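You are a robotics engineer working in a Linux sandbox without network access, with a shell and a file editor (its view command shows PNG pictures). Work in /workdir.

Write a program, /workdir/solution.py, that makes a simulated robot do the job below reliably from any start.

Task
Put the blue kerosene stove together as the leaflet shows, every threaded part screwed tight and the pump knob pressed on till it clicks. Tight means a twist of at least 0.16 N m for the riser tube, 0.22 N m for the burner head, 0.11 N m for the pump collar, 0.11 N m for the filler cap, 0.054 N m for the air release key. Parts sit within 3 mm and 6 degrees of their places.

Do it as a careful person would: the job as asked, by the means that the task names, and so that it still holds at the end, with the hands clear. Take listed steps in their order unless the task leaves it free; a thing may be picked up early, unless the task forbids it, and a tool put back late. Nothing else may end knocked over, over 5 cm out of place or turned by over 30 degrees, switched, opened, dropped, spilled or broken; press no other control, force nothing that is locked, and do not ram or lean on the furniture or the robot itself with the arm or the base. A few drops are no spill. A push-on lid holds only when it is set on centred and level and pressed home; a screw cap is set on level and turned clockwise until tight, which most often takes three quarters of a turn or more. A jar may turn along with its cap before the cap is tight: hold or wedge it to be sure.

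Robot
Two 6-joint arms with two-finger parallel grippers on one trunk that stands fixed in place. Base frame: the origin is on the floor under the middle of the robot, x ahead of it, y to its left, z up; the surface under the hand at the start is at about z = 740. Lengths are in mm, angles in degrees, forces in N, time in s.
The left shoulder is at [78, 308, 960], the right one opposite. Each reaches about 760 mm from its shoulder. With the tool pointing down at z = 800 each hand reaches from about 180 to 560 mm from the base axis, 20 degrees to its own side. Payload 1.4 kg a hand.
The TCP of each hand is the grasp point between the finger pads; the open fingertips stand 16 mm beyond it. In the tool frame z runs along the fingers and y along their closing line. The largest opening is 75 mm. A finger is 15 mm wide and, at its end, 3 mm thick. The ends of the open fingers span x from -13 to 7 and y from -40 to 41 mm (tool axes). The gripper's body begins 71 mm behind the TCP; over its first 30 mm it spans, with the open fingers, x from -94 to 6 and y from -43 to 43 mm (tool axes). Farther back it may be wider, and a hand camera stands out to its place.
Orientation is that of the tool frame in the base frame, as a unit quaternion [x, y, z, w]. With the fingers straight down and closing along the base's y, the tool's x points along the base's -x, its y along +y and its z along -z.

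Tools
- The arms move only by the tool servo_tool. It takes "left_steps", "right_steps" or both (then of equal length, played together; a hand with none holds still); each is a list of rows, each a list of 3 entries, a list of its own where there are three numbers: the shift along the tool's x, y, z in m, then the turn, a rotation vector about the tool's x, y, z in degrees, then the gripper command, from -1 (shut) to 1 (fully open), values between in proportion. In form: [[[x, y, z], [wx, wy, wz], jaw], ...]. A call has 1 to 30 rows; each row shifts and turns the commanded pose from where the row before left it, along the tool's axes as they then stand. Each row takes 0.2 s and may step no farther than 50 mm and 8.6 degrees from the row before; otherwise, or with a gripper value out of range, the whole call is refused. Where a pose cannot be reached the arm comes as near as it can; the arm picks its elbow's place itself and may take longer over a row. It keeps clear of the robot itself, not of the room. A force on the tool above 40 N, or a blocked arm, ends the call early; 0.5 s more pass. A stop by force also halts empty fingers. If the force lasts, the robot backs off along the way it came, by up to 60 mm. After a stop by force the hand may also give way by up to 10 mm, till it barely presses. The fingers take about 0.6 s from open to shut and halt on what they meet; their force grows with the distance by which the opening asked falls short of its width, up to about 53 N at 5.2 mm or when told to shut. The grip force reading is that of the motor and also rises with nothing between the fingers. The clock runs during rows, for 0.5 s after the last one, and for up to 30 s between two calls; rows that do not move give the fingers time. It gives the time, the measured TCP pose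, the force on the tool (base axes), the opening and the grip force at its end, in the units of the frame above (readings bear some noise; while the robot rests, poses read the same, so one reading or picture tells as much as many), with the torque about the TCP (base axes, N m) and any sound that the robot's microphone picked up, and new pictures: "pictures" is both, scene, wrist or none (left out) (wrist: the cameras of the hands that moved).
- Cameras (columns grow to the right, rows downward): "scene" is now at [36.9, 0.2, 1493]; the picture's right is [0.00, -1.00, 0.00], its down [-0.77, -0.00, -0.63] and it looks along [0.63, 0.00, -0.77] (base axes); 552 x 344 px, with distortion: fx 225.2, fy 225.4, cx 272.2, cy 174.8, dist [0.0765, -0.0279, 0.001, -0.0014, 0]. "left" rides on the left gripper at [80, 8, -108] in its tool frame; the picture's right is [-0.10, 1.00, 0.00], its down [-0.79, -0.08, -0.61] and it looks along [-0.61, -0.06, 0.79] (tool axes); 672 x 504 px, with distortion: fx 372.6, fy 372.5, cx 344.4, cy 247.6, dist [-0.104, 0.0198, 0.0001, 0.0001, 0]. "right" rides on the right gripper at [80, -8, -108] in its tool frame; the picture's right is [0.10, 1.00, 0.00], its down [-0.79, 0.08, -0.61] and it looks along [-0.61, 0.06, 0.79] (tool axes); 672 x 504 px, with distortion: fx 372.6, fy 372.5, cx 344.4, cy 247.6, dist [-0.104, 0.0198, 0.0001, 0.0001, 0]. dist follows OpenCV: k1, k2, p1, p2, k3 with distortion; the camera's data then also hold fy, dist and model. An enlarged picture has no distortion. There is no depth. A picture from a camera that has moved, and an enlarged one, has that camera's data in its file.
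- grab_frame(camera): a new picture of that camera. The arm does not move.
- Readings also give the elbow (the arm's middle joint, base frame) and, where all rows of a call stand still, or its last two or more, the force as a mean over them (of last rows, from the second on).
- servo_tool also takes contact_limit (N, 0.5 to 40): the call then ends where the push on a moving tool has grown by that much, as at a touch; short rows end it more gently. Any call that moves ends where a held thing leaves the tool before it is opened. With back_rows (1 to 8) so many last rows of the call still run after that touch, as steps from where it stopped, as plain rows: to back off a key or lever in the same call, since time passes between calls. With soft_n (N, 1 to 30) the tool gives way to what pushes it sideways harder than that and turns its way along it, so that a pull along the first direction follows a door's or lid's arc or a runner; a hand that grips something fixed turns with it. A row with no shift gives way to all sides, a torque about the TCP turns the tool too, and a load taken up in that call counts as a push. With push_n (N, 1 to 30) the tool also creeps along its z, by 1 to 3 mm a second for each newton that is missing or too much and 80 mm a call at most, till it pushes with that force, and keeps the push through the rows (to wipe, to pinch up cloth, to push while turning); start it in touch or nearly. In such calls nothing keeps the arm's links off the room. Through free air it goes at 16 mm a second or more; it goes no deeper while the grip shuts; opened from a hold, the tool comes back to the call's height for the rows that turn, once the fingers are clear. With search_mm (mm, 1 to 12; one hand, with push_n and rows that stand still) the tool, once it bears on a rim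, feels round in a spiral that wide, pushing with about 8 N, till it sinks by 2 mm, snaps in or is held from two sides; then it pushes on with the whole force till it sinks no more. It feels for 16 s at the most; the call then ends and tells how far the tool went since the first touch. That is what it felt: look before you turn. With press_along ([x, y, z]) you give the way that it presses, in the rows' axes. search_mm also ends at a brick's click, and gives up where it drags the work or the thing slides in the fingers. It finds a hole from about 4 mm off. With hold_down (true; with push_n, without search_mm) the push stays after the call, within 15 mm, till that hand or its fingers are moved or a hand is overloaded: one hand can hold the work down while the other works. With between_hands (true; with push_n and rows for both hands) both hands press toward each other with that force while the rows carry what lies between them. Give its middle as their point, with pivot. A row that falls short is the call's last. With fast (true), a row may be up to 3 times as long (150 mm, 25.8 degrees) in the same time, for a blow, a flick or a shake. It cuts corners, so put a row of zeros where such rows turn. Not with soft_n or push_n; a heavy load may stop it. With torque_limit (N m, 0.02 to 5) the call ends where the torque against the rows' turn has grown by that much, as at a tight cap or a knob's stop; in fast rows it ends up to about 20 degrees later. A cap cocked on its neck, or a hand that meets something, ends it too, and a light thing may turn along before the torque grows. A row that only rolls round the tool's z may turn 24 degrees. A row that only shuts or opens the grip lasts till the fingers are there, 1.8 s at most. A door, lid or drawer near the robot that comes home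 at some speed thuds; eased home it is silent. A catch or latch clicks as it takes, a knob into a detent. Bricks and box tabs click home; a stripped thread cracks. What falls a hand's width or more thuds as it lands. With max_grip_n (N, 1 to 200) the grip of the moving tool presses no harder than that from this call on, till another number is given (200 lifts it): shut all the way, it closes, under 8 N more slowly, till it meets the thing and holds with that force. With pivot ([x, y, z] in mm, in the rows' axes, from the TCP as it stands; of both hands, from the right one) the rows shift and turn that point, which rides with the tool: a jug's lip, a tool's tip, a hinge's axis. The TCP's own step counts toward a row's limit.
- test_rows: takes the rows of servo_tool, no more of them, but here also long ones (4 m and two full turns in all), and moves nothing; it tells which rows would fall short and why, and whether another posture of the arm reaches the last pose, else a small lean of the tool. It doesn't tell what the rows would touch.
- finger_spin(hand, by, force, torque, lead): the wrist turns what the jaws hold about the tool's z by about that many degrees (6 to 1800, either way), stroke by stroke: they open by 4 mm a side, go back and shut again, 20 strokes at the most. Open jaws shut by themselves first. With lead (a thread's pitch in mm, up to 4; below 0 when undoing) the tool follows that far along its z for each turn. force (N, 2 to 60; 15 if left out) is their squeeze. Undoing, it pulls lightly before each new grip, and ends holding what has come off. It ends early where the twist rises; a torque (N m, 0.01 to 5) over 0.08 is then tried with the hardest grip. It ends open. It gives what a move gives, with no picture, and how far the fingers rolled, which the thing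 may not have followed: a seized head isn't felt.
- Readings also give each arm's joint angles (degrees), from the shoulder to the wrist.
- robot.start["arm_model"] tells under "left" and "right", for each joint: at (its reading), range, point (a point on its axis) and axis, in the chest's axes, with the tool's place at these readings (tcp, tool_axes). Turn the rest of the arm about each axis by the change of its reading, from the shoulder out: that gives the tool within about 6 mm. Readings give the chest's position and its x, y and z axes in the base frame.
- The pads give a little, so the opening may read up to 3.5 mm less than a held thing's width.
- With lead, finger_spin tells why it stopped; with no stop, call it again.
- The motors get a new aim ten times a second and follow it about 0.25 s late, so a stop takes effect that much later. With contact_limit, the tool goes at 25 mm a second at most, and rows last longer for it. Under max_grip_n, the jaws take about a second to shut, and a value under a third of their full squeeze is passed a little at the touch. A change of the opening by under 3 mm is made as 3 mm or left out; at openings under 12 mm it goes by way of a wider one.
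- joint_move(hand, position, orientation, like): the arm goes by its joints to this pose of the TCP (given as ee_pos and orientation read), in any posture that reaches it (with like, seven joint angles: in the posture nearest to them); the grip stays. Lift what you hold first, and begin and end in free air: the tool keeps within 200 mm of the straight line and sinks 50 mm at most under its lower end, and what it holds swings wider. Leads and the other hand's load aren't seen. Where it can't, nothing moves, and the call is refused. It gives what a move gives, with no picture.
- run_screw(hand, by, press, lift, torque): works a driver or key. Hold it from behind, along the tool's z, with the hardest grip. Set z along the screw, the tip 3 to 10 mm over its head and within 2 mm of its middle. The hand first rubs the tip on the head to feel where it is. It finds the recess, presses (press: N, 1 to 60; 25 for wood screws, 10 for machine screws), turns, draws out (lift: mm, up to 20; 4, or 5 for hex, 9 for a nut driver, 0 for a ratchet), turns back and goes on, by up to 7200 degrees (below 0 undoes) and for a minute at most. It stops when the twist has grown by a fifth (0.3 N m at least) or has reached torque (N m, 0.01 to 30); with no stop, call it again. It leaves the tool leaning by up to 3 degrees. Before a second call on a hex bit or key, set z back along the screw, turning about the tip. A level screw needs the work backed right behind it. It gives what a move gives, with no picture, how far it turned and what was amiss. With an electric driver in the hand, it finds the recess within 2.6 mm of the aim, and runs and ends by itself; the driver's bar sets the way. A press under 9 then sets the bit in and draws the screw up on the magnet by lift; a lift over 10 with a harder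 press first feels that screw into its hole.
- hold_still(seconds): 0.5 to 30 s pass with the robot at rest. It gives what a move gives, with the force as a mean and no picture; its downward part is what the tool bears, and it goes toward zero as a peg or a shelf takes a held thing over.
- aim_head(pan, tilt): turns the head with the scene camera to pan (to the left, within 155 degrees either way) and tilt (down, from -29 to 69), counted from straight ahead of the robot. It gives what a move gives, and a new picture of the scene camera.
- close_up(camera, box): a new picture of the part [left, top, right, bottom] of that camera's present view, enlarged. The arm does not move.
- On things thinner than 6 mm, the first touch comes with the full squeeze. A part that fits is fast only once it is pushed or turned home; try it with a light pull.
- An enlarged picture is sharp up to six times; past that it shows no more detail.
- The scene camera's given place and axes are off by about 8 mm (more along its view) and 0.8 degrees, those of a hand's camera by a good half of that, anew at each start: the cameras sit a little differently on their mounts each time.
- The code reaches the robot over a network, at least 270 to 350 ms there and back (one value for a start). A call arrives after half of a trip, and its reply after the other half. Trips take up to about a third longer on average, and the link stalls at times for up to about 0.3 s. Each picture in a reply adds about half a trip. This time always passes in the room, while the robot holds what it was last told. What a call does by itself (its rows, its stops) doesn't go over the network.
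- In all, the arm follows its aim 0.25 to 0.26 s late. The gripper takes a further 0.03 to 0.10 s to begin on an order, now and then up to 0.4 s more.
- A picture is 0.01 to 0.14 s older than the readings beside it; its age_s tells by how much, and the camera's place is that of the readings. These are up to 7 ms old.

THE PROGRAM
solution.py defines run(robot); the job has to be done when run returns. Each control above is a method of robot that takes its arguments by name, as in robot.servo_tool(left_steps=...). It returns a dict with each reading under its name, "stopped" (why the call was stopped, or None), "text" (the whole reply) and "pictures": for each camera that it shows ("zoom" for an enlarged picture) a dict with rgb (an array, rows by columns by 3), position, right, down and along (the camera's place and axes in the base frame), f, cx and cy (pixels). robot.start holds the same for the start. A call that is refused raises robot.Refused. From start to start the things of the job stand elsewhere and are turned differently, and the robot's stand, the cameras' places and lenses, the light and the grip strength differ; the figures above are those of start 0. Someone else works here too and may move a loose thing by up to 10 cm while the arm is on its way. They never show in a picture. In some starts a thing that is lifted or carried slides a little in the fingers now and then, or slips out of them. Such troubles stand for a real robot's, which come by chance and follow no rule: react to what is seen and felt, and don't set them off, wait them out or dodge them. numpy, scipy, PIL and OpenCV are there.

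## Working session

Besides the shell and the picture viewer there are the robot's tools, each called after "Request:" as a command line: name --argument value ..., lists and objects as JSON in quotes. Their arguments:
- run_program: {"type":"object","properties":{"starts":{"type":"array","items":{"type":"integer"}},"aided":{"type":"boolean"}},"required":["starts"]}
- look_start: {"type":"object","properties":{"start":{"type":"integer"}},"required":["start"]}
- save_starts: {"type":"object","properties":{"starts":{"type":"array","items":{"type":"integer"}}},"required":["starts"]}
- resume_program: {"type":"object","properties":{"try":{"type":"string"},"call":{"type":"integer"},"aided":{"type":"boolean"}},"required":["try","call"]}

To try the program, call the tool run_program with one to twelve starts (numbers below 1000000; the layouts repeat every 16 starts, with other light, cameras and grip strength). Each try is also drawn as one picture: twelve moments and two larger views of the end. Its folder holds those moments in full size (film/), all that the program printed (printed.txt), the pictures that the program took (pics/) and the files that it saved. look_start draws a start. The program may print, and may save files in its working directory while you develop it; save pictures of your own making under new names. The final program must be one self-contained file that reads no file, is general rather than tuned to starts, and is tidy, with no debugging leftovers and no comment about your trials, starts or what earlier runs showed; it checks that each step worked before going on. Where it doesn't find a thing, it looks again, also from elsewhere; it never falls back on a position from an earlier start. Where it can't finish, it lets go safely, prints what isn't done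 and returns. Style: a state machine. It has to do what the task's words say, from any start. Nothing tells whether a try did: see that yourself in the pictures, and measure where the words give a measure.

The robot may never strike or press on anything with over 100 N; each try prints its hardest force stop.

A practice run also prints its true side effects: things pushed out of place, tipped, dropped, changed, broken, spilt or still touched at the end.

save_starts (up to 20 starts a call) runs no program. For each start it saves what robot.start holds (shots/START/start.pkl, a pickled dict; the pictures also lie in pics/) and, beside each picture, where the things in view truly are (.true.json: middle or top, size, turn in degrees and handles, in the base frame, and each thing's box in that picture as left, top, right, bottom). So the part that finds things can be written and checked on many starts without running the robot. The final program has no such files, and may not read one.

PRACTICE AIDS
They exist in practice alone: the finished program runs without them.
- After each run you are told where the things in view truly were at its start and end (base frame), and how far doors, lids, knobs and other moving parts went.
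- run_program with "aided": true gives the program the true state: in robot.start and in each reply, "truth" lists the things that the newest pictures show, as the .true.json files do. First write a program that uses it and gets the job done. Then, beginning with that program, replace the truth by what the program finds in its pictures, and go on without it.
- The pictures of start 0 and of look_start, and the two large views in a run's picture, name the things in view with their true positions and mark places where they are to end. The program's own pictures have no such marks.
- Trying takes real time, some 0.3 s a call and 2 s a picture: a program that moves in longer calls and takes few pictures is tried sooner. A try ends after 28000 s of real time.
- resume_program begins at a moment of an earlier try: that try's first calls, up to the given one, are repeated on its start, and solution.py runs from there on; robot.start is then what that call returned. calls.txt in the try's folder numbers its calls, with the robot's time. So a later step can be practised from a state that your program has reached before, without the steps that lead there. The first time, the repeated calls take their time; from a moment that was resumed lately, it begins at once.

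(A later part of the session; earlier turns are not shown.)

```bash
cd /workdir; cat mock.py; cat devtap.py; cat devlog.py; cat lg.sh
```

```text
"kinematic stand-in for the robot with drawn pictures, to catch slips of the pen before a real run"
import sys,os,pickle,json,glob,runpy,time; sys.path[:0]=['/workdir','/workdir/src']
from l_job import *
class Refused(Exception): pass
COL=np.array([(40,45,55),(110,84,60),(45,75,125),(125,98,42),(130,128,120),(150,150,150),(40,38,36),(170,50,42),(50,50,48),(12,12,12),(70,50,40)],np.float32)
class Mock:
    Refused=Refused
    def __init__(s,n):
        s.start=pickle.load(open(f'/workdir/shots/{n%16}/start.pkl','rb')); s.t=0; s.pics=0; tr={}
        for f in glob.glob(f'/workdir/shots/{n%16}/pics/*.true.json'): tr.update({t['name']:t for t in json.load(open(f))['things']})
        t=tr['stove tank']; s.tank=Thing(TANK,standing([*(vec(*t['centre'])-68.3*toward(t['yaw']))[:2],t['yaw']]))
        t=tr['stove leg rack']; rk=flat_pose(vec(*t['centre'][:2],740)-12.4*toward(t['yaw']+90),t['yaw'])
        s.things=[s.tank,Thing(RACK,rk),Thing(PLUNGER,rk@RACK_PLUNGER)]+[Thing(LEG,rk@l) for l in RACK_LEGS]
        for k in LOOSE_KINDS:
            t=tr.get(k.name,dict(centre=(450,-420),yaw=0)); s.things.append(Thing(k,flat_pose((*t['centre'][:2],740),t['yaw'])))
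        s.r={k:v for k,v in s.start.items() if k!='pictures'}; s.T={h:read_pose(s.start,h) for h in SIDES}
        s.mount={h:inverse(s.T[h])@View(s.start['pictures'][h]).told for h in SIDES}; s.held={h:None for h in SIDES}; s.head=(0,50.7); s.spin=0
    def step(s,h,jaw):
        T=s.T[h]; w=37.5*(jaw+1)
        if s.held[h] and w>s.held[h][2]:
            t=s.held[h][0]; s.held[h]=None
            if t.place[2]<743: t.set(standing([*t.place[:2],yaw_of(t.frame)]))
            for seat in SEATS:
                F=s.tank.frame@seat.local
                if seat.kind is t.kind and norm(F[:3,3]-t.place)<14: t.set(flat_pose(F[:3,3],yaw_of(t.frame)))
        if not s.held[h] and w<1:
            P=apply(T,(0,0,8)); c=[(norm(apply(t.frame,f[:3,3])-P),t,wd) for t in s.things for f,wd in t.kind.holds]
            c+=[(norm(apply(s.tank.frame,p)-P),s.tank,w_) for p,w_ in ((SOCKETS[2][:3,3]-12*UP,16.5),(BARREL-7*UP,23))]
            d,t,wd=min(c,key=lambda x:x[0])
            if d<(30 if t is s.tank else 9): s.held[h]=(t,inverse(T)@t.frame,wd)
        if s.held[h]:
            t,g,w=s.held[h]; w-=1.5
            if t is not s.tank or h=='left': t.set(T@g)
        s.r[h+'_grip_width']=w
    def servo_tool(s,fast=False,**k):
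        n=0; s.r.pop('heard',None); s.grip=k.get('max_grip_n',getattr(s,'grip',200)); s.cam=getattr(s,'cam',False)
        for h,sg in SIDES.items():
            if len(k.get(h+'_steps',[]))>30: raise Refused('long')
            for sh,w,j in k.get(h+'_steps',[]):
                m=3 if fast else 1
                if norm(sh)>.05*m or norm(w)>8.6*m or abs(j)>1: raise Refused(str((sh,w,j)))
                s.C=getattr(s,'C',dict(s.T)); s.C[h]=s.C[h]@pose(np.array(sh)*1000,turn(w)); n=len(k[h+'_steps'])
                B=vec(59.9,300*sg-.1,960.1); q=joints_for(B,s.T[h],True); o=joints_for(B,s.C[h],True)-vec(0,0,-.5,.3,0,0)
                if s.held[h] and s.held[h][0] is s.tank: q=o
                else: q=np.clip(q,o-USUAL_FRICTION,o+USUAL_FRICTION)
                t=s.held[h] and s.held[h][0]
                if t and t is not s.tank and j==-1:
                    seat=min((x for x in SEATS if x.kind is t.kind),key=lambda x:norm((s.tank.frame@x.local)[:3,3]-t.place)); F=s.tank.frame@seat.local
                    if norm((F[:3,3]-t.place)[:2])<15:
                        foot=apply(tool_at(B,q),s.held[h][1][:3,3]); floor=F[2,3]+(5 if seat.torque else 0)
                        if t.kind is KNOB and foot[2]<floor-20: s.r['heard']='click'
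                        if foot[2]<floor: q=joints_for(B,shifted(tool_at(B,q),(floor-foot[2])*UP),True)
                        d=(F[:3,3]-foot)*(1,1,0)
                        if foot[2]<F[2,3]+seat.entry-1 and norm(d)>2.5: q=joints_for(B,shifted(tool_at(B,q),d-2.5*unit(d)),True)
                        t.spin=getattr(t,'spin',0)+max(q[5]-joints_for(B,s.T[h],True)[5],0)
                        if t.spin>700 and seat.torque: q[5]=min(q[5],max(joints_for(B,s.T[h],True)[5],o[5]-(3.5 if s.grip<100 else 6))); s.cam=t.kind is KEY
                s.T[h]=tool_at(B,q); s.step(h,j)
                if s.cam and j==-1: s.r[h+'_grip_width']=9
                if j>-1: s.cam=False
            q=joints_for(vec(59.9,300*sg-.1,960.1),s.T[h],True)*[-sg,1,1,1,sg,-sg]+[0,0,0,0,90,0]
            s.r[h+'_joint angles']=list(np.insert(q,2,0)); s.r[h+'_ee_pos']=list(s.T[h][:3,3]); s.r[h+'_orientation']=list(Rotation.from_matrix(s.T[h][:3,:3]).as_quat())
        s.t+=.85+.2*n; assert s.t<2500; s.r['time_s']=round(s.t,1); s.r["left_wrist_force"]=s.r["right_wrist_force"]=[0,0,0]; s.r["stopped"]=None; s.r['text']=''; return dict(s.r)
    def finger_spin(s,**k): return s.servo_tool()
    def test_rows(s,**k): return {"text":"","pictures":{}}
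    def joint_move(s,hand,position,orientation,like=None):
        s.C=getattr(s,'C',dict(s.T)); s.C[hand]=s.T[hand]=pose(position,Rotation.from_quat(orientation).as_matrix()); return s.servo_tool()
    def picture(s,camera,box=None):
        s.t+=.5; s.pics+=1; p=dict(s.start['pictures'][camera])
        F=s.T[camera]@s.mount[camera] if camera in SIDES else pose(p['position'],turn([0,0,s.head[0]])@turn([0,s.head[1],0])@np.array([[0,0,1],[-1,0,0],[0,-1,0]]))
        p.update(position=F[:3,3],right=F[:3,0],down=F[:3,1],along=F[:3,2]); H,W=p['rgb'].shape[:2]
        if box:
            m=W/(box[2]-box[0]); p.update(f=p['f']*m,fy=p['f']*m,cx=(p['cx']-box[0])*m,cy=(p['cy']-box[1])*m,dist=[0]*5)
        v=View(p); rays=v.rays(np.stack(np.meshgrid(np.arange(W),np.arange(H)),-1))
        d,m=cast([(t.kind.shapes,t.frame) for t in s.things]+([(gripper_shapes(s.r[camera+'_grip_width']),s.T[camera])] if camera in SIDES else []),v.eye,rays,TABLE)
        P=(rays*np.minimum(d,3000)[:,None]).reshape(H,W,3); n=unit(np.cross(np.gradient(P,axis=0),np.gradient(P,axis=1)))
        p['rgb']=np.clip(COL[m].reshape(H,W,3)*(0.8+0.3*n@unit(vec(-.3,.4,1)))[...,None],0,255).astype(np.uint8); return p
    def aim_head(s,pan,tilt): s.head=pan,tilt; return dict(s.r,pictures={'scene':s.picture('scene')})
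    def grab_frame(s,camera): return {'pictures':{camera:s.picture(camera)}}
    def close_up(s,camera,box): return {'pictures':{'zoom':s.picture(camera,box)}}
for n in map(int,sys.argv[1:]):
    d=f'/workdir/runs/mock_start{n}'; os.system(f'rm -rf {d}'); os.makedirs(d); os.chdir(d); m=Mock(n); t=time.process_time()
    runpy.run_path('/workdir/solution.py')['run'](m); sys.stdout=sys.__stdout__; print(n,'sim',round(m.t),'pics',m.pics,'cpu',round(time.process_time()-t))
"development taps; every use in src ends with '# dev'"
import os, numpy as np
np.set_printoptions(precision=1,suppress=True,linewidth=200)
def fmt(a):
    if isinstance(a,np.ndarray): return '['+' '.join(fmt(x) for x in a)+']'
    if isinstance(a,(float,np.floating)): return (f'{a:.2f}' if abs(a)<1 else f'{a:.1f}').replace('0.','.',1 if abs(a)<1 else 0)
    if isinstance(a,(list,tuple)): return '('+' '.join(fmt(x) for x in a)+')'
    return str(a)
class Dev:
    robot=None; f=None; start=0
    def begin(s,robot):
        from devlog import Log
        s.robot=Log(robot); s.robot.say=s.say; s.f=open('dev.txt','w'); s.start=int(os.getcwd().split('start')[-1].split('_')[0]); return s.robot
    def say(s,*a):
        if s.f: s.f.write(f"{s.robot.last.get('time_s',0):.0f}s c{s.robot.calls} p{s.robot._n} "+' '.join(fmt(x) for x in a)+'\n'); s.f.flush()
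        else: print(*(fmt(x) for x in a))
    hooks={}
    def hook(s,name,*a):
        if name in s.hooks: s.hooks[name](*a)
    def option(s,name,f,v): return s.hooks[name](f,v) if name in s.hooks else v
    def view(s,v,bench,hand=None):
        if s.robot: s.robot.note('view',frame=v.frame,tool=hand and v.tool,width=hand and hand.width,side=hand and hand.side,things=[(t.kind.name,t.frame) for t in bench.things])
    def truth(s,name,near=None):
        "true (x, y, foot z, top z, yaw, tilt) in the true tank's frame"
        T={}
        for t in s.robot.last.get('truth',()): T.setdefault(t['name'],[]).append(t)
        s.tank=T.get('stove tank',[getattr(s,'tank',None)])[0]
        L=T.get({'leg':'stove leg','tank':'stove tank'}.get(name,name))
        if not L or not s.tank: return '-'
        a=np.radians(s.tank['yaw']); R=np.array([[np.cos(a),np.sin(a)],[-np.sin(a),np.cos(a)]])
        if name=='tank': return 'T',np.array(s.tank['centre'][:2])-68.3*R[0],s.tank['yaw'],s.tank['tilt']
        L=[('T',R@(np.array(t['centre'][:2])-s.tank['centre'][:2])+[68.3,0],t['foot_top_z'][0]-740,t['foot_top_z'][1]-740,(t['yaw']-s.tank['yaw']+180)%360-180,t['tilt']) for t in L]
        return L if near is None else min(L,key=lambda t:np.linalg.norm(t[1]-near))
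DEV=Dev()
import pickle, os, cv2, time
import re
KNOWN=re.compile(r'(text|time_s|(left|right)(_ee_pos|_orientation|_wrist_|_grip_|_joint angles|_elbow|_mean force| joints allow)|chest |head pan|truth|arm_model|pictures|real|taken|stops so far|[0-9.]+ times;)')
class Cut(BaseException): pass
class Log:
    say=None; limit=1200
    """wraps robot; appends (name,args,reply without rgb) to log.pkl; own copies of the pictures in p/"""
    def __init__(s,robot):
        s._r=robot; s.start=robot.start; s.Refused=robot.Refused; s._f=open('log.pkl','ab'); s._n=0; s.calls=0; s.last=dict(robot.start)
        os.makedirs('p',exist_ok=True); s._rec('start',{},robot.start)
    def _rec(s,name,k,r):
        d={a:b for a,b in r.items() if a!='pictures'}; d['pictures']={}
        for c,p in (r.get('pictures') or {}).items():
            s._n+=1; p['n']=s._n
            p['file']=os.path.abspath(f'p/{s._n:03d}_{k.get("camera",c)[0]}{"z" if c=="zoom" else ""}.png')
            cv2.imwrite(p['file'],p['rgb'][:,:,::-1],[cv2.IMWRITE_PNG_COMPRESSION,1])
            d['pictures'][c]={a:b for a,b in p.items() if a!='rgb'}
        d['call']=s.calls
        pickle.dump((name,k,d),s._f); s._f.flush()
    def note(s,tag,**k):
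        pickle.dump(('note:'+tag,k,{'call':s.calls}),s._f); s._f.flush()
    def __getattr__(s,name):
        f=getattr(s._r,name)
        def g(**k):
            s.calls+=1
            if s.last.get('time_s',0)>s.limit or s.calls>1500: raise Cut()
            t=time.time(); r=f(**k); r['real']=time.time()-t; s._rec(name,k,r); s.last.update({a:b for a,b in r.items() if a in('time_s','truth')})
            odd={a:b for a,b in r.items() if not KNOWN.match(a) and b is not None}
            if odd and s.say: s.say('REPLY',name,odd)
            return r
        return g
def rundir(run):
    import glob
    return glob.glob(f'/workdir/runs/{int(run):03d}_*')[0]
def load(run):
    import glob, json
    d=rundir(run); out=[]
    with open(d+'/log.pkl','rb') as f:
        while True:
            try: e=pickle.load(f)
            except EOFError: break
            for c,p in e[2].get('pictures',{}).items():
                if 'file' not in p:
                    for j in glob.glob(f'{d}/pics/*_{c}.json'):
                        m=json.load(open(j))
                        if m['position']==list(p['position']) and m['cx']==p['cx'] and m['cy']==p['cy']: p['file']=j[:-4]+'png'
            out.append(e)
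    return out
def rgb(p):
    if 'rgb' not in p: p['rgb']=cv2.imread(p['file'])[:,:,::-1].copy()
    return p
#!/bin/bash
# lg.sh RUN_startN [exclude-regex]
cut -c1-220 /workdir/runs/$1/dev.txt | grep -v "${2:-refresh\|sight \|drag\|in hand\|place_at\|turn }" | sed 's/ c[0-9]* / /; s/((T /(T/;  s/ hand out of reach, approached as far as the arm can//; s/REPLY servo_tool//; s/ \.00/ 0/g; s/-\.00/0/g; s/\.0 / /g'
```

```bash
cd /workdir; cat src/e_arm.py src/g_bench.py
```

```text
from d_chain import *

SIDES = {'left': 1, 'right': -1}
STIFFNESS = vec(80, 80, 80, 10, 10, 10) * 1000 * math.pi / 180
USUAL_FRICTION = vec(0.4, 1.5, 1.3, 1.1, 1.05, 0.8)
TRAILING = vec(0, 0, 0, 0.4, 0.4, 0.4)
SHOULDER_ONLY, WRIST_ONLY = vec(0, 1, 0, 0, 0, 0), vec(0, 0, 0, 1, 1, 0)


def read_pose(reply, side):
    return pose(reply[side + '_ee_pos'], Rotation.from_quat(reply[side + '_orientation']).as_matrix())


class Drive:
    """Moves the joints of one arm along given paths, leading each joint by the friction that it has shown."""

    def __init__(self, robot, side):
        self.robot, self.side, self.sign = robot, side, SIDES[side]
        model = robot.start['arm_model'][side]
        self.base = vec(*model['point'][0][:2], model['point'][1][2]) + robot.start['chest position']
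        self.joints, self.sounds = None, ''
        self.play = np.zeros(6)
        self.read(robot.start)
        self.halt()
        self.sag, self.friction = vec(0, 0, -0.5, 0.3, 0, 0), USUAL_FRICTION.copy()
        self.jaw, self.adrift = 75.0, False

    def read(self, reply):
        self.reply = reply
        self.sounds += reply.get('heard') or ''
        angles = np.array(reply[self.side + '_joint angles'])[[0, 1, 3, 4, 5, 6]] - vec(0, 0, 0, 0, 90, 0)
        angles *= vec(-self.sign, 1, 1, 1, self.sign, -self.sign)
        tool = tool_at(self.base, angles)
        shifts, axes = joint_twists(self.base, angles, tool[:3, 3])
        slopes = np.vstack([np.radians(shifts.T) * 0.5, axes.T * 0.8, np.eye(6)])
        gap = twist_between(tool, read_pose(reply, self.side)) * vec(0.5, 0.5, 0.5, 0.8, 0.8, 0.8)
        joints = angles + np.linalg.lstsq(slopes, np.r_[gap, np.zeros(6)], rcond=None)[0]
        if self.joints is not None:
            self.play = np.clip(self.play + (joints - self.joints) / 0.15, -1, 1)
        self.joints = joints
        self.width = reply[self.side + '_grip_width']

    def load_for(self, joints, force, torque=(0, 0, 0)):
        """By how much the motors must lead for the tool to give this force (N) and torque (N m)."""
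        shifts, axes = joint_twists(self.base, joints, tool_at(self.base, joints)[:3, 3])
        return (shifts @ force + axes @ torque * 1000) / STIFFNESS

    def force_for(self, shift):
        """The force that would move the free tool by shift."""
        shifts, _ = joint_twists(self.base, self.joints, tool_at(self.base, self.joints)[:3, 3])
        return np.linalg.solve(np.radians(shifts.T / STIFFNESS) @ shifts, shift)

    def orders(self, path, start=None):
        """Motor orders that take the joints along path; each joint is led by its friction, the way it has to go."""
        at = before = self.joints if start is None else start
        orders = []
        for index, joints in enumerate(path):
            moving = abs(joints - at) > 0.04
            self.way = np.where(moving, np.sign(joints - at), self.way)
            pace = (joints - before) * TRAILING * (index < len(path) - 1)
            orders.append(joints + self.sag + self.way * self.friction + pace)
            at, before = np.where(moving, joints, at), joints
        return orders

    def rows(self, orders, jaw=None, counts=None, fast=False):
        rows = []
        self.jaw = self.jaw if jaw is None else jaw
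        orders = np.clip(orders, LOWEST - 3.5, HIGHEST + 3.5)
        for order, count in zip(orders, self.row_counts(orders, fast) if counts is None else counts):
            for part in np.linspace(self.order, order, count + 1)[1:]:
                aim = tool_at(self.base, part)
                step = twist_between(np.eye(4), inverse(self.aim) @ aim)
                rows.append([(step[:3] / 1000).tolist(), step[3:].tolist(), float(np.clip(self.jaw / 37.5 - 1, -1, 1))])
                self.aim = aim
            self.order = order
        return rows

    def row_counts(self, orders, fast=False):
        aims = [self.aim] + [tool_at(self.base, order) for order in orders]
        steps = [twist_between(*pair) / (3 if fast else 1) for pair in zip(aims, aims[1:])]
        return [int(max(norm(step[:3]) / 45, norm(step[3:]) / 8)) + 1 for step in steps]

    def send(self, rows, **options):
        return play_rows({self: rows}, **options)

    def jump(self, joints):
        """Go to joints by the robot's own planning, which also sets the commanded pose anew."""
        tool = tool_at(self.base, joints)
        self.read(self.robot.joint_move(hand=self.side, position=tool[:3, 3].tolist(),
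                                        orientation=Rotation.from_matrix(tool[:3, :3]).as_quat().tolist(),
                                        like=list(self.reply[self.side + '_joint angles'])))
        self.order, self.aim, self.way, self.adrift = joints, tool, np.zeros(6), False

    def anchor(self):
        """Get the commanded pose in hand again, after the robot has changed it by itself."""
        try:
            self.jump(np.clip(self.joints + self.sag, LOWEST - 3.5, HIGHEST + 3.5))
        except self.robot.Refused as refusal:
            DEV.say('anchor refused', str(refusal)[:150])  # dev
            self.adrift = True

    def halt(self):
        self.order, self.aim, self.way = self.joints, tool_at(self.base, self.joints), np.zeros(6)

    def follow(self, path, jaw=None, fast=False):
        """Go along a path through free air, and learn from where the joints come to rest."""
        start = self.joints
        before = ([start] + path)[-2]
        easing = [0.25 * before + 0.75 * path[-1]] if abs(path[-1] - before).max() > 1.5 else []
        orders = self.orders(path[:-1] + easing + path[-1:])
        if self.send(self.rows(orders + orders[-1:] * (3 if fast else 1), jaw, fast=fast), fast=fast):
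            miss = np.clip(path[-1] - self.joints, -1.5, 1.5) * (abs(self.joints - start) > 0.5)
            self.sag += 0.4 * miss
            self.friction = np.clip(self.friction + 0.3 * miss * self.way, 0.4 * USUAL_FRICTION, 1.6 * USUAL_FRICTION)

    def press(self, path, force, fast=False):
        """Go along a path on which the tool may meet something, and end pressing down with force."""
        orders = self.orders(path + path[-1:])
        shares = np.ones(len(orders)) if fast else ramp(np.arange(len(orders)), len(orders) - 3, len(orders) - 1)
        load = self.load_for(path[-1], -force * UP)
        return self.send(self.rows([order + share * load for order, share in zip(orders, shares)], fast=fast), fast=fast)

    def point_wrist(self, joints):
        """Move the shoulder, then bring the wrist up to its angles from below; the other joints rest."""
        rest = self.joints + self.sag
        move = (joints - self.joints) * SHOULDER_ONLY
        ahead, lead = (joints - self.joints) * WRIST_ONLY, self.friction * WRIST_ONLY
        lifted = rest + move + np.sign(move) * self.friction
        back = np.minimum(ahead, 0) - 0.5 * WRIST_ONLY - lead
        orders = [lifted + self.way * lead] * bool(move.any())
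        orders += [lifted + wrist for wrist in (back, back, ahead + lead - 0.3 * WRIST_ONLY, ahead + lead, ahead + lead)]
        self.send(self.rows(orders + [rest + move + ahead + 0.4 * lead]))
        self.sag += 0.8 * np.clip(joints - self.joints, -0.6, 0.6) * WRIST_ONLY
        self.way = 0.4 * WRIST_ONLY

    def land(self, joints, force):
        """Lower the shoulder alone to its angle, and on till the tool would press with force."""
        start = self.order + (self.joints + self.sag + 0.8 * self.friction - self.order) * SHOULDER_ONLY
        end = self.order + (joints + self.sag + self.friction - self.order) * SHOULDER_ONLY
        self.send(self.rows([start, (start + end) / 2, end, end + self.load_for(joints, -force * UP)]))
        self.way[1] = 1

    def stir(self, force):
        """Urge the tool sideways with this force in all directions in turn, keeping its downward push."""
        middle = self.order - self.way * self.friction * WRIST_ONLY
        loads = [self.load_for(self.joints, force * toward(angle)) for angle in range(0, 540, 60)]
        orders = [middle + load + np.tanh(load / (0.3 * force)) * self.friction * WRIST_ONLY for load in loads]
        self.send(self.rows(orders + [middle]))
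        self.way *= 1 - WRIST_ONLY

    def urge(self, rest, force, wag):
        """From the motor orders rest, push the tool sideways with force, wagging it to and fro with wag."""
        loads = [self.load_for(self.joints, force + side * wag) for side in (1, -1, 1, -1, 0)]
        self.send(self.rows([rest + load + np.tanh(load / 0.3) * self.friction * WRIST_ONLY for load in loads]))

    def creep(self, joints):
        """Make up for the little by which the joints have missed."""
        miss, lead = joints - self.joints, self.order - self.joints - self.sag
        onward = np.sign(miss) * lead > 0.6 * self.friction
        order = np.where(onward, self.order + miss, joints + self.sag + 0.9 * np.sign(miss) * self.friction)
        order = np.where(abs(miss) > 0.1, order, self.order)
        self.way = np.where(abs(miss) > 0.1, np.sign(miss), self.way)
        self.send(self.rows([order, order]))


def play_rows(rows_of, **options):
    """Play the rows of one arm or of both together; False if a stop has ended them."""
    robot, count = next(iter(rows_of)).robot, max(len(rows) for rows in rows_of.values())
    for first in range(0, count, 30):
        reply = robot.servo_tool(**{arm.side + '_steps': rows[first:first + 30] for arm, rows in rows_of.items()},
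                                 **options)
        cut_short = reply['stopped'] or next((key for key in reply if 'out of reach' in key), None)
        for arm in rows_of:
            arm.read(reply)
            if cut_short:
                arm.halt()
            if cut_short or arm.adrift and first + 30 >= count:
                arm.anchor()
        if cut_short:
            return False
    return True
from f_belief import *


# ---------------------------------------------------------------------------
# The things on the table
# ---------------------------------------------------------------------------

LOOSE_KINDS = (HEAD, CUP, RISER, FILLER_CAP, COLLAR, KEY, INNER_CAP, OUTER_CAP, KNOB, RING)
FIRM_KINDS = (RISER, CUP, HEAD, FILLER_CAP, COLLAR)
HEAD_AIMS = ((0, 56), (-25, 50), (25, 50), (0, 66), (0, 42))
TRUNK = np.array([(0, y, 1500, 148) for y in (-50, 0, 50)], float)
TILES = [vec(x, y, TABLE + 20) for y in (-290, 340) for x in (380, 650)]


class Trouble(Exception):
    """A step did not work out."""


def zoomed(robot, camera, lens, at, magnify):
    half = vec(lens.width, lens.height) / magnify / 2
    middle = np.clip(lens.project(at), half, vec(lens.width, lens.height) - half)
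    box = [int(round(edge)) for edge in np.r_[middle - half, middle + half]]
    return View(robot.close_up(camera=camera, box=box)['pictures']['zoom'])


class Tank(Thing):
    """The tank's place (x, y, yaw) is among the unknowns of the belief."""

    def __init__(self, belief, frame):
        self.kind, self.carrier, self.belief = TANK, None, belief
        self.loosen(15, 4, frame)

    def loosen(self, shift, turning, frame=None):
        frame = self.frame if frame is None else frame
        self.unknowns = self.belief.add([*frame[:2, 3], yaw_of(frame)], [shift, shift, turning])

    @property
    def frame(self):
        return standing(self.belief.values[self.unknowns])


def standing(place):
    return flat_pose((place[0], place[1], TABLE), place[2])


class Bench:
    """The things on the table, as far as they are known."""

    def __init__(self, robot):
        self.robot, self.belief = robot, Belief()
        self.tank = self.rack = None
        self.parts, self.legs = {}, []
        self.scene_error = np.zeros(3)

    @property
    def things(self):
        return [thing for thing in (self.tank, self.rack, *self.legs, *self.parts.values()) if thing]

    @property
    def loose(self):
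        return [thing for kind, thing in self.parts.items() if kind in LOOSE_KINDS and thing.carrier is None]

    def posts(self, without=()):
        return np.vstack([TRUNK] + [thing.posts for thing in self.things if thing not in without])

    def bodies(self, without=()):
        return [(thing.kind.shapes, thing.frame) for thing in self.things if thing not in without]

    def overview(self, aim):
        view = View(self.robot.aim_head(pan=aim[0], tilt=aim[1])['pictures']['scene'])
        view.frame = shifted(view.told, -self.scene_error)
        DEV.view(view, self)  # dev
        return view

    def tile(self, wide, middle, across=720):
        magnify = wide.width * norm(middle - wide.eye) / (wide.focal[0] * across)
        view = zoomed(self.robot, 'scene', wide, middle, min(magnify, 6))
        view.frame = shifted(view.told, -self.scene_error)
        DEV.view(view, self)  # dev
        return view

    def find_tank(self, wide):
        matches = Search(wide, []).candidates(TANK)
        if matches and matches[0][0] > 0.3:
            frame = matches[0][1]
            view = self.tile(wide, apply(frame, TANK.middle), 520)
            fit = fit_body([view], TANK.shapes, frame, [10, 10, 0.1, 0.01, 0.01, 4], 18, TABLE)
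            return standing([*fit.frame[:2, 3], yaw_of(fit.frame)]) if fit.support > 0.45 else None

    def find_rack(self, views, near=None):
        """Look for the rack with what stands in it."""
        contents = [thing for thing in self.legs if thing.carrier is self.rack]
        kind = loaded_rack([leg.local for leg in contents] if self.rack else RACK_LEGS)
        hidden = self.bodies([self.rack, *contents, self.parts.get(PLUNGER), *self.loose])
        matches = [match for view in views for match in Search(view, view.gripper + hidden).candidates(kind, near, 220)]
        quality, frame = max(matches, key=lambda match: match[0], default=(0, None))
        if quality > GOOD_MATCH and self.rack:
            self.rack.set(frame)
        elif quality > GOOD_MATCH:
            self.rack = Thing(RACK, frame)
            self.legs = [Thing(LEG, local, self.rack) for local in RACK_LEGS]
            self.parts[PLUNGER] = Thing(PLUNGER, RACK_PLUNGER, self.rack)
        return quality > GOOD_MATCH

    def survey(self, aim):
        """Look over the whole table with the head's camera; returns the kinds of loose parts that it shows."""
        wide = self.overview(aim)
        if not self.tank:
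            frame = self.find_tank(wide)
            if frame is None:
                return []
            self.tank = Tank(self.belief, frame)
        views = [self.tile(wide, middle) for middle in TILES]
        self.find_rack(views, self.rack and self.rack.place)
        searches = [Search(view, self.bodies(self.loose)) for view in views]
        offers = []
        for kind in LOOSE_KINDS:
            if kind not in self.parts or self.parts[kind].carrier is None:
                matches = [match for search in searches for match in search.candidates(kind)]
                offers.append((kind, distinct(matches)))
        chosen = share_out(offers, wide.eye)[1]
        for kind, frame in chosen.items():
            self.parts.setdefault(kind, Thing(kind, frame)).set(frame)
        return list(chosen)

    def realign(self, before):
        """Carry the head camera's findings along with the tank, which it had seen at before."""
        error = before[:3, 3] - self.tank.place
        self.scene_error += error
        for thing in (self.rack, *self.loose):
            thing.set(shifted(thing.frame, -error))

    def refresh(self, view, wanted=None):
        """Bring the places of the loose parts in a hand's view up to date; returns those that it shows."""
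        search = Search(view, view.gripper + self.bodies(self.loose))
        offers = []
        for thing in self.loose:
            kind, shows = thing.kind, search.shows(thing) and norm(thing.place - view.eye) < 480
            if shows or thing is wanted:
                matches = [search.closest(kind, thing.place, 22, yaw_of(thing.frame))] if shows else []
                if not shows or matches[0][0] < 0.75:
                    matches += [(quality - 0.05, frame) for quality, frame in search.candidates(kind, thing.place)]
                offers.append((kind, distinct(matches)))
        unseen = [(apply(thing.frame, thing.kind.middle), thing.kind.radius)
                  for thing in self.loose if thing.kind not in dict(offers)]
        chosen = share_out(offers, view.eye, unseen)[1]
        DEV.say('refresh', [(k.name[-6:], round(float(m[0][0]), 2) if m else 0, round(norm(chosen[k][:3, 3] - self.parts[k].place)) if k in chosen else None) for k, m in offers])  # dev
        for kind, frame in chosen.items():
            self.parts[kind].set(frame)
        return [self.parts[kind] for kind in chosen]

    def discover(self, view, kind):
        """Search a hand's view for a part whose place is not known."""
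        known = [(apply(thing.frame, thing.kind.middle), thing.kind.radius) for thing in self.loose]
        matches = distinct(Search(view, view.gripper + self.bodies(self.loose)).candidates(kind))
        for frame in share_out([(kind, matches)], view.eye, known)[1].values():
            self.parts[kind] = Thing(kind, frame)

    def forget(self, thing):
        self.parts = {kind: other for kind, other in self.parts.items() if other is not thing}
        self.legs = [leg for leg in self.legs if leg is not thing]

    def sight(self, thing, views, shift=4.0, turning=5.0):
        """Fit a thing that stands on the table in views from one place, and learn from it about the arm."""
        view, frozen, middle = views[0], views[0].frame, pose(thing.kind.middle)
        upright = (LEG,) if thing is self.rack else FIRM_KINDS
        contents = [part for part in self.things if part.carrier is thing and part.kind in upright]
        shapes = thing.kind.shapes + [shape.moved(part.local) for part in contents for shape in part.kind.shapes]
        unknowns = thing.unknowns if thing is self.tank else self.belief.add(
            [*thing.place[:2], yaw_of(thing.frame)], [50, 50, 20 if thing.kind.period else 0.01])

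        def predict(values):
            return frozen @ inverse(view.place(values)) @ standing(values[unknowns]) @ middle
        index = np.r_[view.unknowns, unknowns]
        guess = predict(self.belief.values)
        if thing is self.tank:
            doubt = self.belief.doubt(predict, index)
            reach = max(2.5 * math.sqrt(np.trace(doubt[:3, :3])), 5)
        else:
            doubt = self.belief.doubt(predict, view.unknowns)
            doubt += np.diag(vec(shift, shift, 0, 0, 0, turning * bool(thing.kind.period)) ** 2)
            reach = 1.5 * shift
        others = view.gripper + self.bodies([thing, *contents])
        fit = fit_body(views, shapes, guess @ inverse(middle), 4 * doubt, reach, TABLE, others, guess[:3, 3])
        if fit.support < 0.8 and thing in (self.tank, self.rack):
            bolder = fit_body(views, shapes, guess @ inverse(middle), 36 * doubt, 3 * reach, TABLE, others, guess[:3, 3])
            fit = bolder if bolder.support > fit.support + 0.1 else fit
        DEV.say('sight', thing.kind.name, round(reach, 1), twist_between(guess, fit.frame @ middle), round(fit.support, 2), fit.count)  # dev
        if fit.support > 0.5:
            self.belief.observe(predict, index, fit.frame @ middle, fit.information)
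            if thing is not self.tank:
                thing.set(standing(self.belief.values[unknowns]))
            return fit

    def sight_tank(self, views):
        """Fit the tank, searching the first view for it if it is not where it was."""
        fit = self.sight(self.tank, views)
        if not fit:
            matches = Search(views[0], views[0].gripper).candidates(TANK, self.tank.place, 300)
            if matches and matches[0][0] > 0.45:
                self.tank.loosen(10, 4, matches[0][1])
                fit = self.sight(self.tank, views)
        return fit
```

```bash
cd /workdir; nproc; cat xp3.py | head -40; cat xp1.py | head -30; cat src/d_chain.py; cat src/c_models.py
```

```text
2
def run(robot):
    robot=DEV.begin(robot); bench=Bench(robot); side='right' if DEV.start%2==0 else 'left'; hand=Hand(robot,side,bench)
    hand.jump(hand.parking)
    t=[t for t in robot.start['truth'] if t['name']=='stove tank'][0]
    az=heading(vec(*t['centre'])-hand.base)
    mid=vec(az,20,80,60,0,0)
    hand.follow(hand.between(hand.joints,mid)+[mid],40,fast=True)
    robot.aim_head(pan=0,tilt=45)
    for i,(sh,el,wp) in enumerate(((38,70,62),(45,55,70),(50,45,75),(53,38,72),(56,32,70),(59,26,72),(38,70,62),(40,40,70),(30,35,75))):
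        end=vec(az,sh,el,wp,0,0); hand.follow(hand.between(hand.joints,end)+[end],40)
        for n in range(4):
            robot.grab_frame(camera=side)
            if n in(0,3) and i in (4,5): robot.close_up(camera='scene',box=[140,40,416,212])
        hand.send(hand.rows([hand.order]))
        DEV.say(i,hand.joints)
import traceback, devlog
GROUP={208:'A',212:'A',218:'B',220:'B',210:'L',216:'L',221:'L',215:'F',223:'F',211:'P',213:'P',217:'P',0:'A',4:'B',2:'L',7:'F',3:'P'}
def feel(f,height,aside):
    hand=f.hand
    hand.place_at(f.tool(height+4,0,aside),f.grip[:3,3],1.5,6); f.note(' feel from')
    hand.send(hand.rows([hand.joints+hand.sag]))
    r=hand.robot.servo_tool(**{hand.side+'_steps':hand.rows([hand.order]*3)},push_n=8,search_mm=4,press_along=(hand.frame[:3,:3].T@-UP).tolist())
    hand.read(r); hand.halt(); f.note(' FELT'); hand.anchor(); f.note(' anchored')
    return f.offset[2]<height-2
def out(f,height,aside=0*UP):
    f.hand.go(shifted(f.hand.frame,(height+9-f.offset[2])*UP),step=6); f.note(' out')
def trials(f,height,aside=0*UP):
    ok=f.enter(height,aside); DEV.say('RESULT peck',f.part.kind.name,ok)
    if ok:
        f.measure(); centre=f.offset*(1,1,0)
    else: centre=aside
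    across=np.cross(UP,f.sight)
    for d in (1.1*across,-1.6*across,-1.1*f.sight) if ok else ():
        out(f,height); f.poise(height,centre); m=f.peck(height,centre+d); DEV.say('RESULT capture',f.part.kind.name,d[:2],m is None)
    for d in (0*UP,2.5*toward(DEV.start*70)):
        out(f,height); DEV.say('RESULT feel',f.part.kind.name,d[:2],feel(f,height,centre+d))
    out(f,height); f.measure()
def get_in(f,height,aside=0*UP):
    ok=f.enter(height,aside); DEV.say('RESULT peck',f.part.kind.name,ok)
    if not ok:
        out(f,height); ok=feel(f,height,aside); DEV.say('RESULT feel after',ok)
    if not ok: out(f,height); raise Trouble('no way in')
def screw(f,wreck):
    hand,seat=f.hand,f.seat
    f.squeeze={RISER:10,HEAD:8,KEY:10}.get(seat.kind,8); top=f.offset[2]; hits=0
from c_search import *


# ---------------------------------------------------------------------------
# Kinematics. Joints: swivel, shoulder, elbow, wrist pitch, wrist yaw, roll
# ---------------------------------------------------------------------------

SHOULDER, UPPER_ARM, FOREARM, WRIST, HAND = vec(20, 0, 0), vec(0, 0, 264), vec(245, 0, 60), 74.0, vec(44, 0, 166.3)
# Near its full stretch the arm strays from its readings, so the elbow is kept well bent.
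LOWEST, HIGHEST = vec(-140, -80, 44, -84, -84, -114), vec(140, 112, 168, 84, 84, 114)


def link_frames(base, joints):
    """The frames at the six joints and the tool's frame."""
    swivel, shoulder, elbow, pitch, yaw, roll = joints
    frames = [flat_pose(base, swivel)]
    for offset, rotation in ((SHOULDER, turn([0, shoulder, 0])), (UPPER_ARM, turn([0, elbow - 90, 0])),
                             (FOREARM, turn([0, pitch - 90, 0])), (-UP * WRIST, turn([yaw, 0, 0])),
                             (0 * UP, TOOL_DOWN @ turn([0, 0, roll])), (HAND, None)):
        frames.append(frames[-1] @ pose(offset, rotation))
    return frames


def tool_at(base, joints):
    return link_frames(base, joints)[-1]


def joints_for(base, tool, stretch=False):
    """The joints that give this tool pose, or None where it lies beyond the stretched arm."""
    wrist = apply(tool, -HAND) - base
    swivel = heading(wrist)
    axes = turn([0, 0, -swivel]) @ tool[:3, :3] @ TOOL_DOWN
    tilt = math.atan2(axes[0, 2], axes[2, 2])
    yaw = -math.degrees(math.asin(np.clip(axes[1, 2], -1, 1)))
    roll = -math.degrees(math.atan2(axes[1, 0], axes[1, 1]))
    out, up = math.hypot(*wrist[:2]) + WRIST * math.sin(tilt) - SHOULDER[0], wrist[2] + WRIST * math.cos(tilt)
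    upper, fore = norm(UPPER_ARM), norm(FOREARM)
    cosine = (out * out + up * up - upper ** 2 - fore ** 2) / (2 * upper * fore)
    if abs(cosine) > 1 and not stretch:
        return None
    bend = math.acos(np.clip(cosine, -1, 1))
    shoulder = math.degrees(math.atan2(out, up) - math.atan2(fore * math.sin(bend), upper + fore * math.cos(bend)))
    elbow = math.degrees(bend + math.atan2(FOREARM[2], FOREARM[0]))
    return vec(swivel, shoulder, elbow, math.degrees(tilt) + 180 - shoulder - elbow, yaw, roll)


def joint_slack(joints):
    """How many degrees the joints stand inside their working ranges."""
    return -90.0 if joints is None else float(np.minimum(joints - LOWEST, HIGHEST - joints).min())


def joint_twists(base, joints, point):
    """Per joint, the motion of a point on the tool (mm per radian) and the joint's axis."""
    frames = link_frames(base, joints)
    axes = np.array([frame[:3, column] for frame, column in zip(frames, (2, 1, 1, 1, 0, 2))])
    return np.cross(axes, point - np.array([frame[:3, 3] for frame in frames[:6]])), axes
from b_vision import *


def finger_shapes(width):
    shapes = []
    for side in (1, -1):
        rings = [rectangle(x, sorted(side * (width / 2 + y) for y in across), z)
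                 for z, x, across in ((15.5, (-7, 5.6), (0, 2.8)), (-2.7, (-21.6, 3.4), (0.1, 6.6)),
                                      (-45, (-58.8, 6.2), (2.5, 20.3)))]
        shapes += [Loft(rings[1], rings[0], GREY), Loft(rings[2], rings[1], GREY)]
    return shapes


def gripper_shapes(width):
    bases = [Loft(rectangle((-94, 7), sorted((side * (width / 2 + 2), side * (width / 2 + 28))), -62),
                  rectangle((-59, 7), sorted((side * (width / 2 + 2), side * (width / 2 + 21))), -45), GREY)
             for side in (1, -1)]
    return finger_shapes(width) + bases + [block((-94, 8), (-width / 2 - 30, width / 2 + 30), (-110, -58), GREY)]


def hole(radius, at):
    return Lathe([(radius, 0), (radius, 0.02), (0, 0.02)], HOLE, at, rims=[1])


DRUM = vec(164.3, 0, 0)
NECK = vec(164.3, -30.2, 118.0)
BARREL = vec(164.3, 30.2, 122.0)
SOCKETS = [flat_pose(77.6 * toward(angle) + UP * 43.2, angle) for angle in (60, 180, 300)]


def tank_shapes():
    corner = math.degrees(math.acos((94 - 66.3) / DRUM[0]))
    outline = [94 * toward(a) for a in np.linspace(corner, 360 - corner, 50)]
    outline += [DRUM + 66.3 * toward(a) for a in np.linspace(-corner, corner, 34)]
    pipe = [3.95 * toward(a) for a in np.arange(22.5, 360, 45)]
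    shapes = [prism(outline, 7, 9.4, BLUE, uprights=False),
              Lathe([(59.8, 9.4), (59.8, 103.4), (61.7, 103.4), (61.7, 104), (0, 104)], BLUE, DRUM, rims=[3]),
              Lathe([(13.6, 9.4), (13.6, 30.7), (2.8, 30.7), (2.8, 39), (0, 39)], BRASS, rims=[0, 1]),
              prism(pipe, 12.6, 105, BRASS, pose((0, 0, 20.6), turn([0, 90, 0]))),
              Lathe([(10.25, -14), (10.25, 0), (0, 0)], BRASS, NECK),
              hole(7.5, NECK),
              Lathe([(11.05, -18), (11.05, 0), (0, 0)], BRASS, BARREL),
              hole(7.6, BARREL)]
    for socket in SOCKETS:
        shapes += [block((-8.37, 8.37), (-7.39, 7.39), (-33.8, 0), BLUE, socket),
                   block((-4.84, 4.84), (-3.84, 3.84), (0, 0.02), HOLE, socket)]
    return shapes


def hexagon(across, z):
    return [across / math.sqrt(3) * toward(angle) + UP * z for angle in range(30, 390, 60)]


def holds(point, width, yaws=range(0, 360, 15)):
    return [(flat_pose(point, yaw), width) for yaw in yaws]


class Kind:
    """A sort of part; period is the turn after which it looks the same.

    Its holds (frame, width) are places where the fingers can close on it, along the frame's y.
    Its posts (x, y, z, radius) are upright cylinders that stand for it in checks of clearance.
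    """

    def __init__(self, name, shapes, radius, height, holds=(), period=0, posts=None, middle=None):
        self.name, self.shapes, self.radius, self.height = name, shapes, radius, height
        self.holds, self.period = holds, period
        self.posts = np.array(posts or [(0, 0, 0, radius), (0, 0, height, radius)], float)
        self.material = shapes[0].material
        self.middle = UP * height / 2 if middle is None else vec(*middle)
        self.reach = max(norm(shape.middle - self.middle) + shape.reach for shape in shapes)


RISER = Kind('riser tube', [
    Lathe([(13.15, 0), (13.15, 5.8), (9, 10), (9, 18.8)], BRASS, rims=[0, 1]),
    Loft(hexagon(25.4, 18.8), hexagon(25.4, 37), BRASS), Loft(hexagon(25.4, 37), hexagon(20.8, 39.1), BRASS, False),
    Lathe([(10, 39.1), (10, 45), (3.85, 45), (3.85, 56.2), (3, 57), (0, 57)], BRASS, rims=[1, 2, 4])],
    14.7, 57, holds(26 * UP, 25.4, range(30, 390, 60)), 60, [(0, 0, 0, 14), (0, 0, 45, 14), (0, 0, 57, 4)])
CUP = Kind('priming cup', [
    Lathe([(4.4, 0), (20, 0), (25, 7.3), (25, 12.8), (23, 12.8), (20.7, 2.6), (4.4, 2.6), (4.4, 0)], BRASS,
          rims=range(7))], 25, 13, holds(10.5 * UP, 50))
HEAD = Kind('burner head', [
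    Lathe([(12, 0), (12, 20), (24.1, 24.6), (25.1, 33.6), (25.1, 40.4), (21.4, 40.4), (21.4, 33.8), (6, 33.8),
           (6, 44.9), (4.5, 45.9), (0, 45.9)], BRASS, rims=[2, 3, 4, 5, 7, 9])], 25.1, 46, holds(35 * UP, 50.2),
    posts=[(0, 0, 0, 25), (0, 0, 40.3, 25), (0, 0, 46, 6)])
INNER_CAP = Kind('inner burner cap', [
    Lathe([(10.8, 15.6), (9.3, 18), (0, 18)], STEEL, rims=[0]), Lathe([(10.8, 0), (10.8, 15.6)], MIRROR, rims=[0])],
    10.7, 18, holds(14 * UP, 21.4))
OUTER_CAP = Kind('outer burner cap', [
    Lathe([(20.5, 1.3), (20.7, 25.4), (20.1, 26.8), (0, 26.8)], BLACK, rims=[0, 2])], 20.7, 28, holds(19 * UP, 41.4))
LEG = Kind('leg', [
    block((-4.9, 4.9), (-3.8, 3.8), (0, 154.5), BLACK), block((-31.6, -4.9), (-3.8, 3.8), (135, 144), BLACK)],
    6, 154.5, holds(135 * UP, 7.6, (0, 180)) + holds((-13.35, 0, 139.5), 36.5, (90, 270)), 360,
    [(0, 0, z, 6) for z in range(0, 150, 14)] + [(0, 0, 154.5, 6)] + [(x, 0, 144, 5.5) for x in (-10, -19, -28)])
RING = Kind('pot ring', [Lathe([(42.5, 0), (70, 0), (70, 4), (42.5, 4), (42.5, 0)], BLACK)]
            + [block((44, 68), (-3.5, 3.5), (4, 20), BLACK, flat_pose((0, 0, 0), angle)) for angle in range(0, 360, 90)],
            70, 20, [hold for a in range(0, 360, 90) for hold in holds(56 * toward(a) + 14 * UP, 24, (a - 90, a + 90))],
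            90, [(*56 * toward(a)[:2], 4 if a % 90 else 20, 14) for a in range(0, 360, 10)])
FILLER_CAP = Kind('filler cap', [
    Lathe([(16.5, 0), (16.5, 16.8), (3, 16.8), (3, 23.3), (2, 24), (0, 24)], BRASS, rims=[0, 1, 4])],
    16.5, 24, holds(11.5 * UP, 33), posts=[(0, 0, 0, 16.5), (0, 0, 17, 16.5), (0, 0, 24, 3)])
KEY = Kind('air release key', [
    Lathe([(7.4, 0), (7.4, 9.5), (0, 9.5)], BRASS), block((-11.6, 11.6), (-2.1, 2.1), (10.3, 22), BRASS)],
    12, 22, holds(22 * UP, 4.2, (0, 180)), 180)
PLUNGER = Kind('pump plunger', [
    Lathe([(2.5, 14.7), (2.5, 100), (0, 100)], MIRROR, rims=[1]),
    Lathe([(7.65, 0.5), (7.65, 14.7), (0, 14.7)], DARK_WOOD)], 7.65, 100, holds(86 * UP, 5.4),
    posts=[(0, 0, 0, 7.65), (0, 0, 14.7, 7.65)] + [(0, 0, z, 3) for z in range(20, 101, 10)])
COLLAR = Kind('pump collar', [
    Lathe([(16, 0), (16, 14.5), (15.6, 15), (0, 15)], BRASS, rims=[0, 1]), hole(3.65, (0, 0, 15))],
    16, 15, holds(11.5 * UP, 32))
KNOB = Kind('pump knob', [
    Lathe([(5.1, 0), (12.9, 7.7), (12.9, 20), (11.3, 22), (0, 22)], RED, rims=[0, 1, 2, 3])],
    12.9, 22, holds(14 * UP, 25.8))
RACK = Kind('rack', [
    block((-100, 100), (-29.7, 54.5), (0, 8.1), DARK_WOOD), block((-100, 100), (-15.8, 16), (8.1, 37.3), DARK_WOOD),
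    hole(7.75, (75, 0, 37.3))], 110, 37.3, period=360,
    posts=[(x, 0, 37.3, 20) for x in range(-88, 89, 22)] + [(x, y, 8.1, 26) for x in range(-80, 81, 32) for y in (-8, 33)])
RACK_LEGS = [flat_pose((x, 0, 9), -90) for x in (25, -25, -75)]
RACK_PLUNGER = pose((75, 0, 10))
TANK = Kind('tank', tank_shapes(), 165, 122, period=360, middle=(70, 0, 40), posts=[
    (0, 0, 9.4, 94), (82, 0, 9.4, 80), (*DRUM[:2], 9.4, 66.3), (*DRUM[:2], 104, 61.7), (*NECK, 10.3), (*BARREL, 11),
    (0, 0, 30.7, 13.6), (0, 0, 39, 4)] + [(*socket[:3, 3], 10) for socket in SOCKETS]
    + [(x, 0, 24.6, 6) for x in range(20, 105, 10)])


def loaded_rack(legs):
    shapes = RACK.shapes + [shape.moved(frame) for frame in legs for shape in LEG.shapes]
    return Kind('rack', shapes, 110, 100 if legs else 37, period=360)


class Thing:
    """A part and where it is thought to be: on the table, or at local in what carries it."""

    def __init__(self, kind, local, carrier=None):
        self.kind, self.local, self.carrier = kind, local, carrier

    @property
    def frame(self):
        return self.local if self.carrier is None else self.carrier.frame @ self.local

    @property
    def place(self):
        return self.frame[:3, 3]

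    @property
    def posts(self):
        frame = self.frame
        posts = np.c_[apply(frame, self.kind.posts[:, :3]), self.kind.posts[:, 3]]
        posts[:, 2] += posts[:, 3] * math.sin(math.radians(lean_of(frame)))
        return posts

    def set(self, frame, carrier=None):
        self.local, self.carrier = frame if carrier is None else inverse(carrier.frame) @ frame, carrier


@lru_cache(maxsize=None)
def hull_points(width):
    """Points on the outside of the gripper and its camera, about 10 mm apart where they may come near things."""
    points = []
    for z in np.r_[15.5, 8, np.arange(-2.7, -57, -9)]:
        back = np.interp(-z, [-15.5, 2.7, 45, 57], [-7, -21.6, -58.8, -75])
        outer = np.interp(-z, [-15.5, 2.7, 45, 57], [2.8, 6.6, 20.3, 26])
        for x in np.linspace(back, 5.6, int((5.6 - back) / 10) + 2):
            points += [(x, side * (width / 2 + y), z) for side in (1, -1) for y in (0, outer)]
    across = max(width / 2 + 29, 46)
    points += [(x, y, -60) for x in np.linspace(-94, 7, 8) for y in np.linspace(-across, across, 9)]
    points += [(x, y, z) for x in (-94, -44, 7) for y in (-44, 0, 44) for z in (-85, -110, -140, -175)]
    points += [(x, y, z) for x in (40, 62, 80, 98) for y in (-24, 0, 24) for z in (-90, -125)]
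    return np.array(points)


def gap_between(points, posts):
    """The least distance from points (x, y, z, radius) to posts; below zero where they overlap."""
    if not len(posts):
        return 1e3
    side = np.hypot(points[:, None, 0] - posts[:, 0], points[:, None, 1] - posts[:, 1]) - posts[:, 3] - points[:, 3:]
    over = points[:, None, 2] - posts[:, 2]
    return float((np.hypot(np.maximum(side, 0), np.maximum(over, 0)) + np.minimum(np.maximum(side, over), 0)).min())
```

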